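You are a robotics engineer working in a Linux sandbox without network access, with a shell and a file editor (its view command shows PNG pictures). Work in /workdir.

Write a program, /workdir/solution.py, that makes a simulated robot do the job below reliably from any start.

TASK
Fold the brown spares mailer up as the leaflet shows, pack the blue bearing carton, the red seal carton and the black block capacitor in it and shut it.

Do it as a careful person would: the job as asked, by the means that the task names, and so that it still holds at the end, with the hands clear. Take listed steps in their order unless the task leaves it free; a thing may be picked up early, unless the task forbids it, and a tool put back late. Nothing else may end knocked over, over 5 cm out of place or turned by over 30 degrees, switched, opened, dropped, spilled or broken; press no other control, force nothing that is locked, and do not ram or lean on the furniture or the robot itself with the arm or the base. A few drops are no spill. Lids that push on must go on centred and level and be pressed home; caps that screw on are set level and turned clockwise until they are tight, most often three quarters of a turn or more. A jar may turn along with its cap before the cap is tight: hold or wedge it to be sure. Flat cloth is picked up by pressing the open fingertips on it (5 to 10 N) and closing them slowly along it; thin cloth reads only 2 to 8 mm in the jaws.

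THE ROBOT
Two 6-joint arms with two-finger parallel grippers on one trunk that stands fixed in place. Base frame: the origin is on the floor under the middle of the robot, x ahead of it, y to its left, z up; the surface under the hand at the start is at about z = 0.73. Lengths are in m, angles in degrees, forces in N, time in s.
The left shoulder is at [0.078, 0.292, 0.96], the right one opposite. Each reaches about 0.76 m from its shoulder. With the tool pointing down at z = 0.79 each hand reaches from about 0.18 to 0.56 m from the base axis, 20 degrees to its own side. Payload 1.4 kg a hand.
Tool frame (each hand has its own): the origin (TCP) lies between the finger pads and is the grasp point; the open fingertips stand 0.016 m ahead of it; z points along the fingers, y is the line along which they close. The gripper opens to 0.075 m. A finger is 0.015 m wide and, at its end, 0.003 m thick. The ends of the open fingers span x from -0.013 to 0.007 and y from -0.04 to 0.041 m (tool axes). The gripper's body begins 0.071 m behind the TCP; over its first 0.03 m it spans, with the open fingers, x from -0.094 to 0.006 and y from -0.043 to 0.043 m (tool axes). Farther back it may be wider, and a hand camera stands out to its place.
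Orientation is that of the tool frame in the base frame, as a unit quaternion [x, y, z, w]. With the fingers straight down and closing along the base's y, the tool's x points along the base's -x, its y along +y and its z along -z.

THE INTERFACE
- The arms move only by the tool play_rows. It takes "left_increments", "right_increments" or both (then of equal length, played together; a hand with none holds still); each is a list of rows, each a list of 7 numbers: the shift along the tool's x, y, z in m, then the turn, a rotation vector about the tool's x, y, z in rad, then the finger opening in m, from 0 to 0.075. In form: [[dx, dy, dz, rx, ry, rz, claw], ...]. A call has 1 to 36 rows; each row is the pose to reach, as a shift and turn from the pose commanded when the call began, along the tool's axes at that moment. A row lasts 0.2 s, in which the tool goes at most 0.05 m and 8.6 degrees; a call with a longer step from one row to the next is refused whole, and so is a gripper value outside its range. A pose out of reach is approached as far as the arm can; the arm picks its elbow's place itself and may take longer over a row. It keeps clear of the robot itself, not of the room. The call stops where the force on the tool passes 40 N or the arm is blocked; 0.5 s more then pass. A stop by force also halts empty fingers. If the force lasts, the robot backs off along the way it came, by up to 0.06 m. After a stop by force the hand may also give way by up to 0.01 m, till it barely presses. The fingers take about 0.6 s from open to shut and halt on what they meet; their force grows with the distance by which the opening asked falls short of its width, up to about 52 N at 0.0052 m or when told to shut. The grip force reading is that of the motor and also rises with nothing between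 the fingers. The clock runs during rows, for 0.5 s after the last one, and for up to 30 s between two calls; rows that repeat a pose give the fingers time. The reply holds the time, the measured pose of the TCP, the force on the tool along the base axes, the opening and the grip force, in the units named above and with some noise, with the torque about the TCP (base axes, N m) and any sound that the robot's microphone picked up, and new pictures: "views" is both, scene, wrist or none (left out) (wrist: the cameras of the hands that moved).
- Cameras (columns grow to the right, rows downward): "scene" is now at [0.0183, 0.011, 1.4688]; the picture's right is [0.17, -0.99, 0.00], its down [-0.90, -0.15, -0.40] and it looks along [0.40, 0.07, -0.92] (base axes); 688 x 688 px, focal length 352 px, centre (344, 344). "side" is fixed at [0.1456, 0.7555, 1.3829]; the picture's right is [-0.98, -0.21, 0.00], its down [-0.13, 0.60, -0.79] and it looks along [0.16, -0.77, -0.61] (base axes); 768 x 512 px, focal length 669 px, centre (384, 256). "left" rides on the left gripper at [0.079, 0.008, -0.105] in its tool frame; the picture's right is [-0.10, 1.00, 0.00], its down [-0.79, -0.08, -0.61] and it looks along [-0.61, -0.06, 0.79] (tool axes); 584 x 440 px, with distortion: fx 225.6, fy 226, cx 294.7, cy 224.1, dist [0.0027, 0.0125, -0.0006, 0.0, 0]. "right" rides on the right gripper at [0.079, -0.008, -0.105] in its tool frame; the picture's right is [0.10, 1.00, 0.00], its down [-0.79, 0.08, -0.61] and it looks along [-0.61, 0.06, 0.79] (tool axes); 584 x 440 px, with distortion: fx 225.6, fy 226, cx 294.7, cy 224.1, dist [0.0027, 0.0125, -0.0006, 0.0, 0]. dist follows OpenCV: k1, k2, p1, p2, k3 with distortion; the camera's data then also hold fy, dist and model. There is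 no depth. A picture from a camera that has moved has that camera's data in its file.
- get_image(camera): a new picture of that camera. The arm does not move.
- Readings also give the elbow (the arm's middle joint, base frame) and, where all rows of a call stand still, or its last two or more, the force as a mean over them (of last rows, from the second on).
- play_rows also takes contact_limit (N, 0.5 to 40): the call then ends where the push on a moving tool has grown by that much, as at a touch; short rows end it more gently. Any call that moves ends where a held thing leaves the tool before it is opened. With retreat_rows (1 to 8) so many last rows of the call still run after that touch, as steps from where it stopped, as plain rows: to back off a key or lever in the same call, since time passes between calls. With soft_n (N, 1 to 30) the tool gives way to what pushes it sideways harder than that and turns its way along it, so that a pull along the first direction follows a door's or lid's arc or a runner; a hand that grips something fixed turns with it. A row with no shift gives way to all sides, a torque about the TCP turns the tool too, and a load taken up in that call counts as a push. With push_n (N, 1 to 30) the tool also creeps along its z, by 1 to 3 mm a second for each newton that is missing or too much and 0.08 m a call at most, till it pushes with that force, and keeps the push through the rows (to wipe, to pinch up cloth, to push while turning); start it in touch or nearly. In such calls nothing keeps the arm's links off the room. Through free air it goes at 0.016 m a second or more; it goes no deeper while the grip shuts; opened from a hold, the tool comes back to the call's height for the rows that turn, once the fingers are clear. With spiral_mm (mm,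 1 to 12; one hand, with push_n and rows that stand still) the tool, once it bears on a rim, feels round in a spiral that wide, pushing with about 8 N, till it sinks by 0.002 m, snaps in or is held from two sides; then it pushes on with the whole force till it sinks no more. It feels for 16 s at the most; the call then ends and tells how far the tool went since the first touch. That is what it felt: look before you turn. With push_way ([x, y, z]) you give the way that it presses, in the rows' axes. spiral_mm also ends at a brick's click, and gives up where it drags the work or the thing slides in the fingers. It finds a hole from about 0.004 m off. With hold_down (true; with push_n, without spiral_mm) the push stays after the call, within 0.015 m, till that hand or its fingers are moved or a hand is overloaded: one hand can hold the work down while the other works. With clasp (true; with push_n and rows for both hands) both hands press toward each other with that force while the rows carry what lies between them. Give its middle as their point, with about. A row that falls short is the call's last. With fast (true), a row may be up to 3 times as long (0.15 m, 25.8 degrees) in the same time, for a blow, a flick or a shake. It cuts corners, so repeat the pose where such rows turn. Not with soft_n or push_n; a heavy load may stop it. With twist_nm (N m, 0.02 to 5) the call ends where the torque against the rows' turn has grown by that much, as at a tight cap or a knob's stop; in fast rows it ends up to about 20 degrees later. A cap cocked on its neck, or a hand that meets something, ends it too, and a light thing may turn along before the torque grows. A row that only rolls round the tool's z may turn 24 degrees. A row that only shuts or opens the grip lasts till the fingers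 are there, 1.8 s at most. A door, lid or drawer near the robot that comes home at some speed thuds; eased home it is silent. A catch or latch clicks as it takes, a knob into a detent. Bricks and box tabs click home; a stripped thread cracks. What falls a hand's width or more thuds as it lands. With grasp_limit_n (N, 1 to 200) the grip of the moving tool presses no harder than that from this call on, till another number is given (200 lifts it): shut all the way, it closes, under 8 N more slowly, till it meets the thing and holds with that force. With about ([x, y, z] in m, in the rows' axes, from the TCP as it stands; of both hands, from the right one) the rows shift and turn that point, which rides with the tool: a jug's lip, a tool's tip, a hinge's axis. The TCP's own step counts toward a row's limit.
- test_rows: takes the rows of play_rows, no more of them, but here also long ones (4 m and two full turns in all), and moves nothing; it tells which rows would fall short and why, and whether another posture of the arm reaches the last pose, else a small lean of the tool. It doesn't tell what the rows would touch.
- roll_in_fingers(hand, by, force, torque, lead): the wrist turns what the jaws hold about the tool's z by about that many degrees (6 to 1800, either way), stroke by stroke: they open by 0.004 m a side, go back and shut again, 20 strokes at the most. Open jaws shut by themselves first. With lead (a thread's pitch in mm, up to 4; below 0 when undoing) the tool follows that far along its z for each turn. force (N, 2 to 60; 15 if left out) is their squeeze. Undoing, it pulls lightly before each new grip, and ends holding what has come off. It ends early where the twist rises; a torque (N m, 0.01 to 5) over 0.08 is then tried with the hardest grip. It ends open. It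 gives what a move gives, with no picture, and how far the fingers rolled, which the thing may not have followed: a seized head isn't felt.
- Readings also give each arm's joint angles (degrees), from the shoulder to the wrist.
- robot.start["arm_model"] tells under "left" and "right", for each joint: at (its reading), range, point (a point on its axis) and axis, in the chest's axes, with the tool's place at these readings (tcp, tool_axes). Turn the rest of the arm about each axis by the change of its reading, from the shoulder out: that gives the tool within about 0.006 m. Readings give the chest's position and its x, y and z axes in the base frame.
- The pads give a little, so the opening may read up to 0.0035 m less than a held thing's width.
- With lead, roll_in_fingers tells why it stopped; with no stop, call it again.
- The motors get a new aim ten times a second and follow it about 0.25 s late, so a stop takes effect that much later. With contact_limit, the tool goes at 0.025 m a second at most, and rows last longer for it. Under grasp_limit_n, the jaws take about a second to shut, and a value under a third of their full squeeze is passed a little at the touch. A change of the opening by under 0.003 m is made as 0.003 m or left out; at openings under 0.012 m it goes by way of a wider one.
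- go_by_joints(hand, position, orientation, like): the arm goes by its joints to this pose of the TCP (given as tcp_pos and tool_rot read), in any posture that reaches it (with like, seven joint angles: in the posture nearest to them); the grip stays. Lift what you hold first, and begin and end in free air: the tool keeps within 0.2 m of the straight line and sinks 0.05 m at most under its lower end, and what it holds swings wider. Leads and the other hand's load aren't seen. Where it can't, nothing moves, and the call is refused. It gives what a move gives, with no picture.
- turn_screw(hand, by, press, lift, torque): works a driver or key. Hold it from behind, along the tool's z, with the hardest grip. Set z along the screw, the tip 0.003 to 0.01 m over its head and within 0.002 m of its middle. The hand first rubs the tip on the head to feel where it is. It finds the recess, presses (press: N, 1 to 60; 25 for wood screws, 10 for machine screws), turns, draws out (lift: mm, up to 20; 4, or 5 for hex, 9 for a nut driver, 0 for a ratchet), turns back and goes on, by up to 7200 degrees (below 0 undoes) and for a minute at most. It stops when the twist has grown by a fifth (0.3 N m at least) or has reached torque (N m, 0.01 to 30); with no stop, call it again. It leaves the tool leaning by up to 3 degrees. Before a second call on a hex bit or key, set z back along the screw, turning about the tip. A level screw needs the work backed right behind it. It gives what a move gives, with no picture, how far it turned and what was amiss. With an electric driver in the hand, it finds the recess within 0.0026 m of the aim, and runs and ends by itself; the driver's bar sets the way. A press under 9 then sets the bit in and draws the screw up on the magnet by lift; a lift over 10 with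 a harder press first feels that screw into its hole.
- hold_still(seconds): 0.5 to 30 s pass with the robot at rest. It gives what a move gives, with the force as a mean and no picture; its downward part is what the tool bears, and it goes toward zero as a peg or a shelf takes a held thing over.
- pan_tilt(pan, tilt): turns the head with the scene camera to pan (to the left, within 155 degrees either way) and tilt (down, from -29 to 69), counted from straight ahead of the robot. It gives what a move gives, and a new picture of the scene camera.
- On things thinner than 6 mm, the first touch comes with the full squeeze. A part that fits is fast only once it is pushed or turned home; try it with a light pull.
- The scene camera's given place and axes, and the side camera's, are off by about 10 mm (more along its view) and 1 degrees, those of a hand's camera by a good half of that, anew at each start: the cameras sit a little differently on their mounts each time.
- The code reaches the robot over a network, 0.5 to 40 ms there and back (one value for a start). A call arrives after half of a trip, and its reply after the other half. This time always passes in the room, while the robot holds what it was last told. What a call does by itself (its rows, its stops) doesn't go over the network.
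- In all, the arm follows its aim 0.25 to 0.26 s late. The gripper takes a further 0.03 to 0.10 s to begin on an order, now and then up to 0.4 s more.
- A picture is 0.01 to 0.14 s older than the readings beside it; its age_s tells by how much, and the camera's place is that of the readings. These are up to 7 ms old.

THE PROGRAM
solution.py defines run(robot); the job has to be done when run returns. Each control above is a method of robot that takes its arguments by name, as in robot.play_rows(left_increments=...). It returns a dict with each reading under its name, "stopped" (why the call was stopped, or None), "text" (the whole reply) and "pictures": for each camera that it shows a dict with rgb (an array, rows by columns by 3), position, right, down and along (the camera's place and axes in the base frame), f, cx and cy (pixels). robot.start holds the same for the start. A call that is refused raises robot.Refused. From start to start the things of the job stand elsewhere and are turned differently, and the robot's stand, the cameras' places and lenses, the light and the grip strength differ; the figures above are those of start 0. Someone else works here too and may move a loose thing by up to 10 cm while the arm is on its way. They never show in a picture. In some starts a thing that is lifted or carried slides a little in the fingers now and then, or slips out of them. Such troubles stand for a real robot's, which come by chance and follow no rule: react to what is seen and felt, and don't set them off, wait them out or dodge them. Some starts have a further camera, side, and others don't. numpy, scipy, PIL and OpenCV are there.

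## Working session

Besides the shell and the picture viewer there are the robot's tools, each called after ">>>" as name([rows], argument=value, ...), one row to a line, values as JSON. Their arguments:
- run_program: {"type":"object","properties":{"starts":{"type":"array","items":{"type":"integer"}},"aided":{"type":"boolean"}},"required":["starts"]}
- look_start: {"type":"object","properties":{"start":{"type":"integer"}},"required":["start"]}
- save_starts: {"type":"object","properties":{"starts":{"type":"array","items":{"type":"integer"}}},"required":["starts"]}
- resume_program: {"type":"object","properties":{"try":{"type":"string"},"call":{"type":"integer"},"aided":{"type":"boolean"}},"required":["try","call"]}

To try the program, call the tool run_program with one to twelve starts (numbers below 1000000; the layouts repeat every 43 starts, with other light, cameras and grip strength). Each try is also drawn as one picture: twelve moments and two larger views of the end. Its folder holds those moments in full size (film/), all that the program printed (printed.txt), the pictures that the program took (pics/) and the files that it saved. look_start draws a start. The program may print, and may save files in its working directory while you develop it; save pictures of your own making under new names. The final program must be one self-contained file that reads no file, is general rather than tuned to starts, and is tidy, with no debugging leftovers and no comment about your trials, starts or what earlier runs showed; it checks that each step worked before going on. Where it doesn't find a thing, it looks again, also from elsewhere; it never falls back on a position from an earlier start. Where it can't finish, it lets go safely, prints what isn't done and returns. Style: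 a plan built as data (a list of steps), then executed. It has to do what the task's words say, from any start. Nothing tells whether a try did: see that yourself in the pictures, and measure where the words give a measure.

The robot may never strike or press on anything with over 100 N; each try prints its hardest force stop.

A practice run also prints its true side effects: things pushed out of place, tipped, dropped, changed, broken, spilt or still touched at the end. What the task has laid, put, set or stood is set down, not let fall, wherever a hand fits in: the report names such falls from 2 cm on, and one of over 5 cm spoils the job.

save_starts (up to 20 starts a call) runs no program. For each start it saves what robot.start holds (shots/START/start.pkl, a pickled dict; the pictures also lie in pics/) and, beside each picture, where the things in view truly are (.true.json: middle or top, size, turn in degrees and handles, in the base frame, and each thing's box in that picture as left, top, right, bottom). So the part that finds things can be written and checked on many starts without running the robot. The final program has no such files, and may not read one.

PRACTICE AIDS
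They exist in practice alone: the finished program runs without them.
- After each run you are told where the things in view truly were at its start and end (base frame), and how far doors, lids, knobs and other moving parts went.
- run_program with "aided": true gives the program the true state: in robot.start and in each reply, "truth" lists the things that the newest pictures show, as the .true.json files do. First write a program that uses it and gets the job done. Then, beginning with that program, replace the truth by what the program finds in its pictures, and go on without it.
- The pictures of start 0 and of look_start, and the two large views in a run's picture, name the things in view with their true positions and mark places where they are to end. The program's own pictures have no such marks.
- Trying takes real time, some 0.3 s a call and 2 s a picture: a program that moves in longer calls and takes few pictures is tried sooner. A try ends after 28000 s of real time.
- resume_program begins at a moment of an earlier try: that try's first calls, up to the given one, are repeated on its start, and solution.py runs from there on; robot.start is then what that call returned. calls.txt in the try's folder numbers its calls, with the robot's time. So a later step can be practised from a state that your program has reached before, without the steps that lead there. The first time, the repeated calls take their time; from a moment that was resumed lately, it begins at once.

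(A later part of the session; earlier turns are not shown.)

View /tmp/a.png

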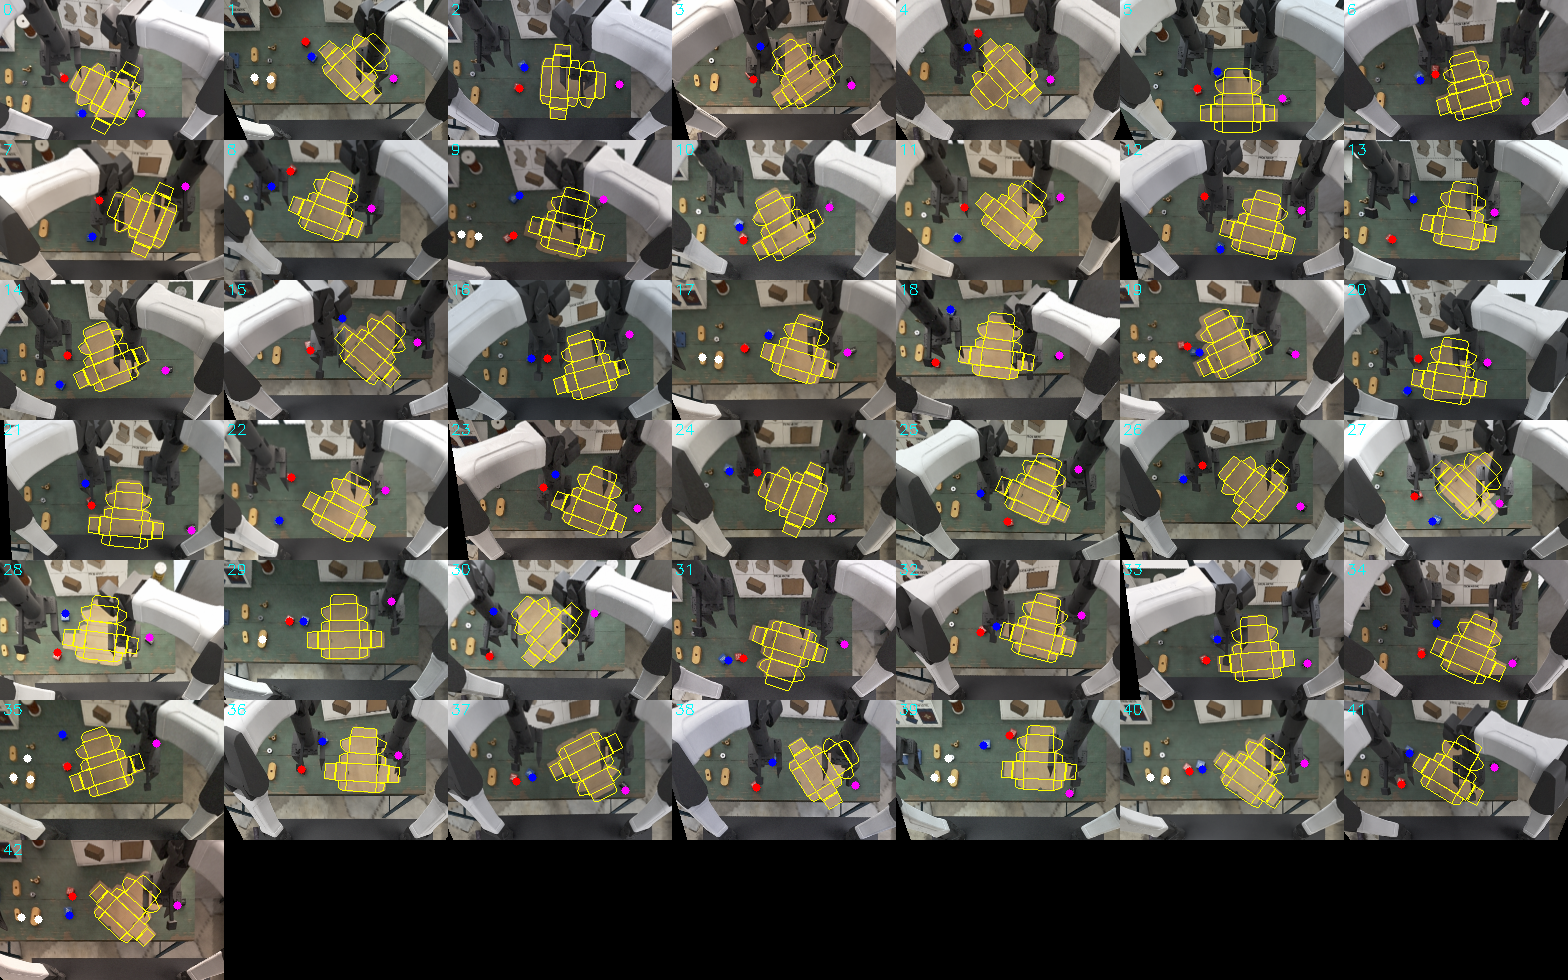

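```bash
cd /workdir && for i in 10 11 12 13 14 15 16 17 18 19 20; do echo "== e$i: $(wc -c < dev/e$i.py) $(head -c 150 dev/e$i.py | tr '\n' ' ')"; done; grep -l "grasp_limit_n=9" dev/*.py
```

```text
== e10: 2488 def Rb(lean,tilt,side): return rx(tilt)@ry(side*lean)@frame((0,0,-1),(side,0,0)) def at(B,p,R,off): return B@pose(R,np.array(p)/1e3-R@np.array(off)/1e
== e11: 2163 def Rb(lean,tilt,side): return rx(tilt)@ry(side*lean)@frame((0,0,-1),(side,0,0)) def at(B,p,R,off): return B@pose(R,np.array(p)/1e3-R@np.array(off)/1e
== e12: 1618 def Rb(lean,tilt,side): return rx(tilt)@ry(side*lean)@frame((0,0,-1),(side,0,0)) def at(B,p,R,off): return B@pose(R,np.array(p)/1e3-R@np.array(off)/1e
== e13: 2650 def Rb(lean,tilt,side): return rx(tilt)@ry(side*lean)@frame((0,0,-1),(side,0,0)) def at(B,p,R,off): return B@pose(R,np.array(p)/1e3-R@np.array(off)/1e
== e14: 1906 def Rb(lean,tilt,side): return rx(tilt)@ry(side*lean)@frame((0,0,-1),(side,0,0)) def at(B,p,R,off): return B@pose(R,np.array(p)/1e3-R@np.array(off)/1e
== e15: 1447 def at(B,p,R,off): return B@pose(R,np.array(p)/1e3-R@np.array(off)/1e3) def Rs(lean,tilt=0): return rx(tilt)@ry(lean)@frame((0,0,-1),(0,-1,0)) def run
== e16: 492 def run(robot):     b=resumed(robot,'029_start29',86); J=Job(b)     J.go('left',[pose(p=(-.03,.02,.08))@b.meas('left'),J.park('left')]); b.cmd['right'
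== e17: 502 def run(robot):     b=resumed(robot,'031_start29',120); J=Job(b); J.rest_f=80; h='right'     J.go(h,J.T(h,(92,0,13),Rh(1,0,90,0)),v=.03); J.look('low'
== e18: 474 def run(robot):     b=resumed(robot,'032_start29',143); J=Job(b); h='right'     J.go(h,[(J.T(h,(89,10,110),Rh(1,0,90,0)),.04),J.T(h,(89,10,40),Rh(1,0,
== e19: 271 def run(robot):     b=resumed(robot,'031_start29',94); J=Job(b)     J.go('left',J.hold_pose(-1,88)); J.carry(-1,.31); J.back(-1,152,72); J.carry(-1,.3
== e20: 625 def run(robot):     b=resumed(robot,'034_start29',157); J=Job(b); h='left'; R=Rh(-1,57,0,0)     W=lambda a,d=9,x=-72,F=0:J.T(h,spot('b',{'b':a},(x,51.
dev/e12.py
dev/e13.py
dev/e7.py
dev/e9.py
dev/st.py
```

```bash
cd /workdir && cat dev/e12.py dev/e13.py; sed -n 1,12p dev/e14.py; cat dev/e9.py | head -30; for r in runs/02[3-7]_start29; do echo $r; tail -n 14 $r/printed.txt | cut -c1-200; done | head -70
```

```text
def Rb(lean,tilt,side): return rx(tilt)@ry(side*lean)@frame((0,0,-1),(side,0,0))
def at(B,p,R,off): return B@pose(R,np.array(p)/1e3-R@np.array(off)/1e3)
def run(robot):
    b=resumed(robot,'022_start29',9); B=b.box(); S={'left':-1,'right':1}
    def fw(): return b.truth.get('m front wall',{}).get('now')
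    def mf(h): return np.round(B[:3,:3].T@b.r.get(h+'_mean force',b.r[h+'_force']),1)
    def pt(h,s): return ((inv(B)@b.meas(h)@[.0065,s*b.r[h+'_opening']/2,.016,1])[:3]*1e3).round(1)
    def st(h,*a): print(h[0],*a,'wall',fw(),'O',pt(h,S[h]),'I',pt(h,-S[h]),'F',mf(h),'op',b.r[h+'_opening'],b.r[h+'_finger_force'],'box',b.truth['m']['centre'],b.truth['m']['yaw'],b.truth['m']['tilt'])
    def I(h,p,t,op,P):
        off=(6.5,-S[h]*op/2,16); return load(h,at(B,p,Rb(22 if h=='left' else 28,-t,S[h]),off),(0,0,-P),off)
    r='right'; l='left'
    b.move(right=[(pose(p=(0,0,.03))@b.cmd[r],.075),I(r,(78,-45,30),-2,75,0),I(r,(78,-45,10),-2,75,0)],grasp_limit_n=200)
    b.move(right=[I(r,(78,-45,2),-1,75,0),I(r,(78,-45,1),-1,75,16)],v=.02,hold=2,views='scene'); st(r,'down'); z0=pt(r,-1)[2]
    b.move(right=(None,0.),hold=2,grasp_limit_n=9,views='both'); st(r,'squeeze')
    b.move(left=[(None,.075)],grasp_limit_n=200); b.move(left=I(l,(-76,-45,60),0,75,0),views='scene'); st(r,'L off')
    p=pt(r,-1)*[1,1,0]+[0,0,z0]
    for t in (10,20,30,10,40,15,50,25):
        b.move(right=I(r,p,t,b.r['right_opening']*1e3,18),w=20,hold=3,views='both' if t in(30,50) else 'scene'); st(r,t)
        if fw()<3: b.save(); return
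    b.move(right=(None,.075),grasp_limit_n=200,hold=2,views='both'); st(r,'open')
    b.save()
def Rb(lean,tilt,side): return rx(tilt)@ry(side*lean)@frame((0,0,-1),(side,0,0))
def at(B,p,R,off): return B@pose(R,np.array(p)/1e3-R@np.array(off)/1e3)
def run(robot):
    b=resumed(robot,'025_start29',23); B=b.box(); S={'left':-1,'right':1}; LEAN={'left':22,'right':28}
    def fw(): return b.truth.get('m front wall',{}).get('now')
    def mf(h): return np.round(B[:3,:3].T@b.r.get(h+'_mean force',b.r[h+'_force']),1)
    def pt(h,s): return ((inv(B)@b.meas(h)@[.0065,s*b.r[h+'_opening']/2,.016,1])[:3]*1e3).round(1)
    def st(h,*a): print(h[0],*a,'wall',fw(),'I',pt(h,-S[h]),'F',mf(h),'op',b.r[h+'_opening'],b.r[h+'_finger_force'],b.truth['m']['centre'],b.truth['m']['yaw'],b.truth['m']['tilt'])
    def I(h,p,t,op,P):
        off=(6.5,-S[h]*op/2,16); return load(h,at(B,p,Rb(LEAN[h],-t,S[h]),off),(0,0,-P),off)
    r='right'; l='left'
    b.move(right=[I(r,(78,-47,10),5,75,0),I(r,(78,-45,10),-1,75,0)],left=I(l,(-76,-45,10),0,75,0))
    b.move(left=[I(l,(-76,-45,1),0,75,0),I(l,(-76,-45,-1),0,75,16)],v=.02,hold=2,views='scene'); st(l,'down'); z0=pt(l,1)[2]
    b.move(left=(None,0.),hold=2,grasp_limit_n=9); p=pt(l,1)*[1,1,0]+[0,0,z0]
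    b.move(left=I(l,p,24,b.r['left_opening']*1e3,18),w=20,hold=2,views='scene'); st(l,24)
    b.move(right=[I(r,(78,-45,2),-1,75,0),I(r,(78,-45,1),-1,75,16)],v=.02,hold=2)
    b.move(right=(None,0.),hold=2,grasp_limit_n=9,views='scene'); st(r,'sq')
    b.move(left=[(None,.075)],grasp_limit_n=200); b.move(left=[I(l,(-76,-45,90),10,75,0),tip_pose(DOWN,[.3,.25,.9])],views='scene'); st(r,'L off')
    for g in (20,200):
        b.move(right=(None,0.),hold=4,grasp_limit_n=g,views='scene'); st(r,'grip',g)
    if b.r['right_opening']>.01: b.save(); return
    b.move(right=(None,.075),hold=2,views='scene'); st(r,'open')
    LEAN[r]=0
    b.move(right=[pose(p=(0,0,.08))@b.cmd[r],I(r,(30,-45,85),0,75,0),I(r,(30,-45,8),0,75,0)])
    def P(a,F=10,op=3): return I(r,(30,-51.6+1.5*sind(a)-3*cosd(a)*(a>90),3),a-90,op,F)
    b.move(right=I(r,(30,-48,2),0,75,12),v=.03)
    b.move(right=[(I(r,(30,-48,2),0,o,12),o/1e3) for o in (60,45,30,15,3)]+[(P(90),0)],v=.04,hold=3,views='scene'); st(r,'pinch')
    for a in (90,105,120,130,140,150):
        b.move(right=[(P(a),0.0)],hold=3,views='both'); st(r,a)
        b.move(right=P(90),hold=3,views='scene'); st(r,'  at 90')
        b.move(right=(I(r,(30,-25,12),0,75,0),.075),hold=3,views='scene'); print('  rest',fw())
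        b.move(right=[(I(r,(30,-48,2),0,75,8),.075),(P(90),0.)],v=.04,hold=3)
    b.move(right=(I(r,(30,-15,12),0,75,0),.075),hold=3); b.call('hold_still',seconds=20); b.call('get_image',camera='scene'); print('later',fw()); b.angles()
    b.save()
def Rb(lean,tilt,side): return rx(tilt)@ry(side*lean)@frame((0,0,-1),(side,0,0))
def at(B,p,R,off): return B@pose(R,np.array(p)/1e3-R@np.array(off)/1e3)
def run(robot):
    b=resumed(robot,'026_start29',64); B=b.box(); r='right'
    def fw(): return b.truth.get('m front wall',{}).get('now')
    def mf(h): return np.round(B[:3,:3].T@b.r.get(h+'_mean force',b.r[h+'_force']),1)
    def pt(h,s): return ((inv(b.box())@b.meas(h)@[0,s*b.r[h+'_opening']/2,.016,1])[:3]*1e3).round(1)
    def st(*a): print(*a,'wall',fw(),'O',pt(r,1),'F',mf(r),b.r[r+'_opening'],b.truth['m']['centre'],b.truth['m']['yaw'],b.truth['m']['tilt'])
    def P(a,t,op=3,rad=40,N=0,F=0):
        p=(20,-51.6-rad*cosd(a)-1.5*sind(a),1.5+rad*sind(a)-1.5*cosd(a)); off=(0,op/2,16)
        return load(r,at(B,p,Rb(0,-t,1),off),B[:3,:3]@[0,N,-F],off)
    def grab():
def Rb(lean,tilt,side): return rx(tilt)@ry(side*lean)@frame((0,0,-1),(side,0,0))
def at(B,p,R,off): return B@pose(R,np.array(p)/1e3-R@np.array(off)/1e3)
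def run(robot):
    b=Bot(robot); B=b.box()
    def fw(): return b.truth.get('m front wall',{}).get('now')
    def mf(h): return np.round(B[:3,:3].T@b.r.get(h+'_mean force',b.r[h+'_force']),1)
    def pt(h,s): return ((inv(B)@b.meas(h)@[.0065,s*b.r[h+'_opening']/2,.016,1])[:3]*1e3).round(1)
    def st(*a): print(*a,'wall',fw(),'O',pt('left',-1),'I',pt('left',1),'F',mf('left'),'op',b.r['left_opening'],b.r['left_finger_force'])
    b.move(left=(tip_pose(DOWN,[.3,.25,.9]),0.075),right=(tip_pose(DOWN,[.3,-.25,.9]),0.025),views='scene')
    X=-76; mid=(6.5,0,16); Rl=lambda t:Rb(22,t,-1)
    def U(a,t,r=48,d=0): return at(B,(78,-51.6-r*cosd(a)-(1.5+d)*sind(a),1.5+r*sind(a)-(1.5+d)*cosd(a)),Rb(28,t,1),(0,12.5,16))
    Ur=lambda y,z:at(B,(78,y,z),Rb(28,30,1),(6.5,12.5,16))
    b.move(left=[at(B,(X,-81,40),Rl(2.3),mid),at(B,(X,-81,8),Rl(2.3),mid)],right=[Ur(-135,60),Ur(-130,15)])
    b.move(left=[at(B,(X,-80,0),Rl(2.3),mid),load('left',at(B,(X,-80,-1),Rl(2.3),mid),(0,0,-18),mid)],right=[Ur(-130,8),Ur(-130,0)],v=.02,hold=3,views='both'); st('down'); print('R',pt('right',1),mf('right')); zr=pt('right',1)[2]; b.move(right=Ur(-130,zr+2))
    M=b.meas('left'); I0=pt('left',1)
    b.move(left=load('left',M,(0,0,-20),(6.5,18,16)),v=.03,hold=2); st('shift')
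    b.move(left=(None,0.0),hold=6,grasp_limit_n=9); st('squeeze')
    RM=B[:3,:3].T@M[:3,:3]
    def I(t,op): off=(6.5,op/2,16); return load('left',at(B,pt('left',1)*[1,1,0]+[0,0,I0[2]],rx(-t)@RM,off),(0,0,-18),off)
    for t in (1,5,9.5):
        b.move(left=I(t,b.r['left_opening']*1e3),w=15,hold=3,views='both' if t>8 else 'scene'); st(t)
    if fw()<5: b.save(); return
    B=b.box()
    b.move(right=[Ur(-124,zr+2.5),Ur(-109,zr+2.5)],v=.03,hold=2,views='both'); print('under',pt('right',1),mf('right'),fw())
    Fa=lambda T,a,N=2,F=3:press('right',T,B[:3,:3]@[0,N*cosd(a)+F*sind(a),F*cosd(a)-N*sind(a)])
    b.move(right=Fa(U(18,30,57),18,3,2),v=.03,hold=2,views='both'); print('lift',pt('right',1),mf('right'),fw())
    if fw()<13: b.save(); return
    b.move(left=(I(4,75),.075),grasp_limit_n=200,hold=2,views='scene'); st('open')
    for a,r in ((30,55),(45,48),(60,45)):
        b.move(right=[Fa(U(a-8,30,r+3),a-8),Fa(U(a,30,r),a)],v=.04,hold=3,views='both'); o=[a,fw(),mf('right')]
runs/023_start29
bear [  83.3 -109.     9.9] [-1.6 -1.4 -3. ] 8.7
open wall 7.6 O [ -82.6 -124.7    8.2] I [-82.9 -51.4  -2.9] F [-1.1 -0.9 25.3] op 0.0742 0.1
lift [ 82.6 -95.3  24.6] [-0.1  0.3 -0.6] 0.2
runs/024_start29
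start wall 8.6 tip [  78.9 -111.1    4.6] [ 0.2 -1.2  1. ] tilt 0
bear wall 8.6 tip [  79.  -109.9    5.1] [ 0.2 -2.  -0.4] tilt 0
open wall 8.2 O [ -82.4 -125.9    8.2] I [-82.5 -52.5  -3. ] F [-0.8 -1.3 24.7] op 0.0742 0.1
-108 7 6 wall 7.5 tip [  82.3 -101.2   10.4] [ 0.2 -1.8 -2.5] tilt 0
-104 12 7 wall 0.5 tip [ 76.  -84.9  24. ] [-0.3 -0.3 -0.6] tilt 0
runs/025_start29
r down wall 8.5 O [  79.9 -123.1    0.9] I [ 80.2 -48.5   1.5] F [ 1.4 -2.2 22.4] op 0.0746 0.1 box [0.418, -0.002, 0.731] -88.0 0
r squeeze wall 8.7 O [  79.8 -117.8    0.4] I [ 80.  -50.5   1.4] F [ 1.7 -2.4 21.9] op 0.0673 10.3 box [0.418, -0.002, 0.731] -88.0 0
r L off wall 8.7 O [  79.9 -117.9    0.5] I [ 80.1 -50.6   1.5] F [ 2.9 -3.2 23.8] op 0.0673 10.1 box [0.418, -0.002, 0.731] -88.0 0
r 10 wall 20.1 O [  81.5 -114.7   12.8] I [ 81.7 -48.9   2.1] F [ 0.1 -1.3 19.6] op 0.0667 7.7 box [0.418, -0.002, 0.731] -88.0 0
r 20 wall 31.4 O [  81.5 -109.5   23.6] I [ 81.5 -47.8   2.3] F [ 0.2 -0.2 20.1] op 0.0653 7.9 box [0.418, -0.002, 0.731] -88.0 0
r 30 wall 42.5 O [  81.6 -103.5   33. ] I [ 81.4 -47.5   1.9] F [ 0.2  0.2 19.9] op 0.064 5.4 box [0.418, -0.002, 0.731] -88.0 0
r 10 wall 21.3 O [  80.  -115.2   13.7] I [ 80.  -51.6   1.8] F [ 1.4 -0.2 22.8] op 0.0647 10.3 box [0.418, -0.002, 0.732] -88.0 0
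r 40 wall 50.5 O [ 81.5 -97.1  39.8] I [ 81.1 -52.6   2.8] F [-0.3  0.7 17.6] op 0.0578 17.9 box [0.419, -0.002, 0.731] -88.0 0
r 15 wall 26.3 O [  80.1 -111.4   18.8] I [ 80.  -55.9   2.8] F [ 1.3 -0.2 23.4] op 0.0578 9.7 box [0.42, -0.002, 0.732] -88.0 0
STOP stopped in row 8 (right hand): the force on the tool passed its limit at 47 N (the readings are from after the stop); the commanded pose is now the measured one []
r 50 wall 57.9 O [ 73.6 -90.4  49.4] I [ 74.5 -51.8   6.9] F [ 0.4 -0.4  4.5] op 0.0574 4.8 box [0.426, 0.001, 0.732] -92.0 0
r 25 wall 36.1 O [  78.6 -104.3   27.6] I [ 77.5 -53.6   3. ] F [-1.1  0.1 24.9] op 0.0564 5.3 box [0.421, 0.003, 0.732] -88.0 0
r open wall 23.8 O [  79.6 -115.6   34.5] I [ 78.6 -49.6   1.3] F [ 0.2 -0.4 27.2] op 0.0739 0.1 box [0.421, 0.003, 0.732] -88.0 0
runs/026_start29
r   at 90 wall 105.4 I [ 41.2 -53.5   6.2] F [ 1.3 -0.8  4.1] op 0.0023 53.9 [0.421, 0.003, 0.733] -88.0 2
  rest 59.6
  >> right hand out of reach, approached as far as the arm can row 6 (row 6: joint 4 at its end (1 is at the shoulder); short by 0.003 m and 3.0 degrees)
STOP stopped in row 7 (right hand): the force on the tool passed its limit at 41 N (the readings are from after the stop); the commanded pose is now the measured one [('right hand out of reach, approa
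r 140 wall 107.8 I [ 45.3 -54.8   9.4] F [-2.4 -2.2 15.4] op 0.0026 53.9 [0.417, -0.005, 0.735] -83.0 4
r   at 90 wall 92.7 I [ 38.  -61.3   1.8] F [ 1.8 -0.7 18.9] op 0.0023 53.9 [0.413, -0.004, 0.731] -86.0 0
  rest 60.6
  >> right hand out of reach, approached as far as the arm can row 7 (row 7: joint 4 at its end (1 is at the shoulder); short by 0.005 m and 4.0 degrees)
STOP stopped in row 8 (right hand): the force on the tool passed its limit at 44 N (the readings are from after the stop); the commanded pose is now the measured one [('right hand out of reach, approa
r 150 wall 109.6 I [ 54.3 -69.8  10.6] F [-0.3 -1.  16. ] op 0.0026 54.6 [0.404, -0.021, 0.736] -84.0 5
r   at 90 wall 95.5 I [ 47.5 -74.    1.3] F [ 1.8 -1.5 23. ] op 0.0023 54.0 [0.4, -0.018, 0.732] -87.0 0
  rest 61.9
later 61.9
    {'front wall': 61.9, 'right front ear': 1.2} ([0.435, -0.012, 0.731], -87.0, 0)
runs/027_start29
  File "solution.py", line 143, in run
    grab(); b.move(right=P(105,15,F=14),hold=2,views='scene'); st(105); b.call('hold_still',seconds=30); b.call('get_image',camera='scene'); st('30s'); rest()
                                                                                                                                             ~~^^^^^^^
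  File "solution.py", line 130, in st
    def st(*a): print(*a,'wall',fw(),'O',pt(r,1),'F',mf(r),b.r[r+'_opening'],b.truth['m']['centre'],b.truth['m']['yaw'],b.truth['m']['tilt'])
                                         ~~^^^^^
  File "solution.py", line 129, in pt
    def pt(h,s): return ((inv(b.box())@b.meas(h)@[0,s*b.r[h+'_opening']/2,.016,1])[:3]*1e3).round(1)
                                       ~~~~~~^^^
  File "solution.py", line 22, in meas
    def meas(s,h): return pose(Rot.from_quat(s.r[h+'_tool_rot']).as_matrix(),s.r[h+'_tcp_pos'])
                                             ~~~^^^^^^^^^^^^^^^
KeyError: 'right_tool_rot'
```

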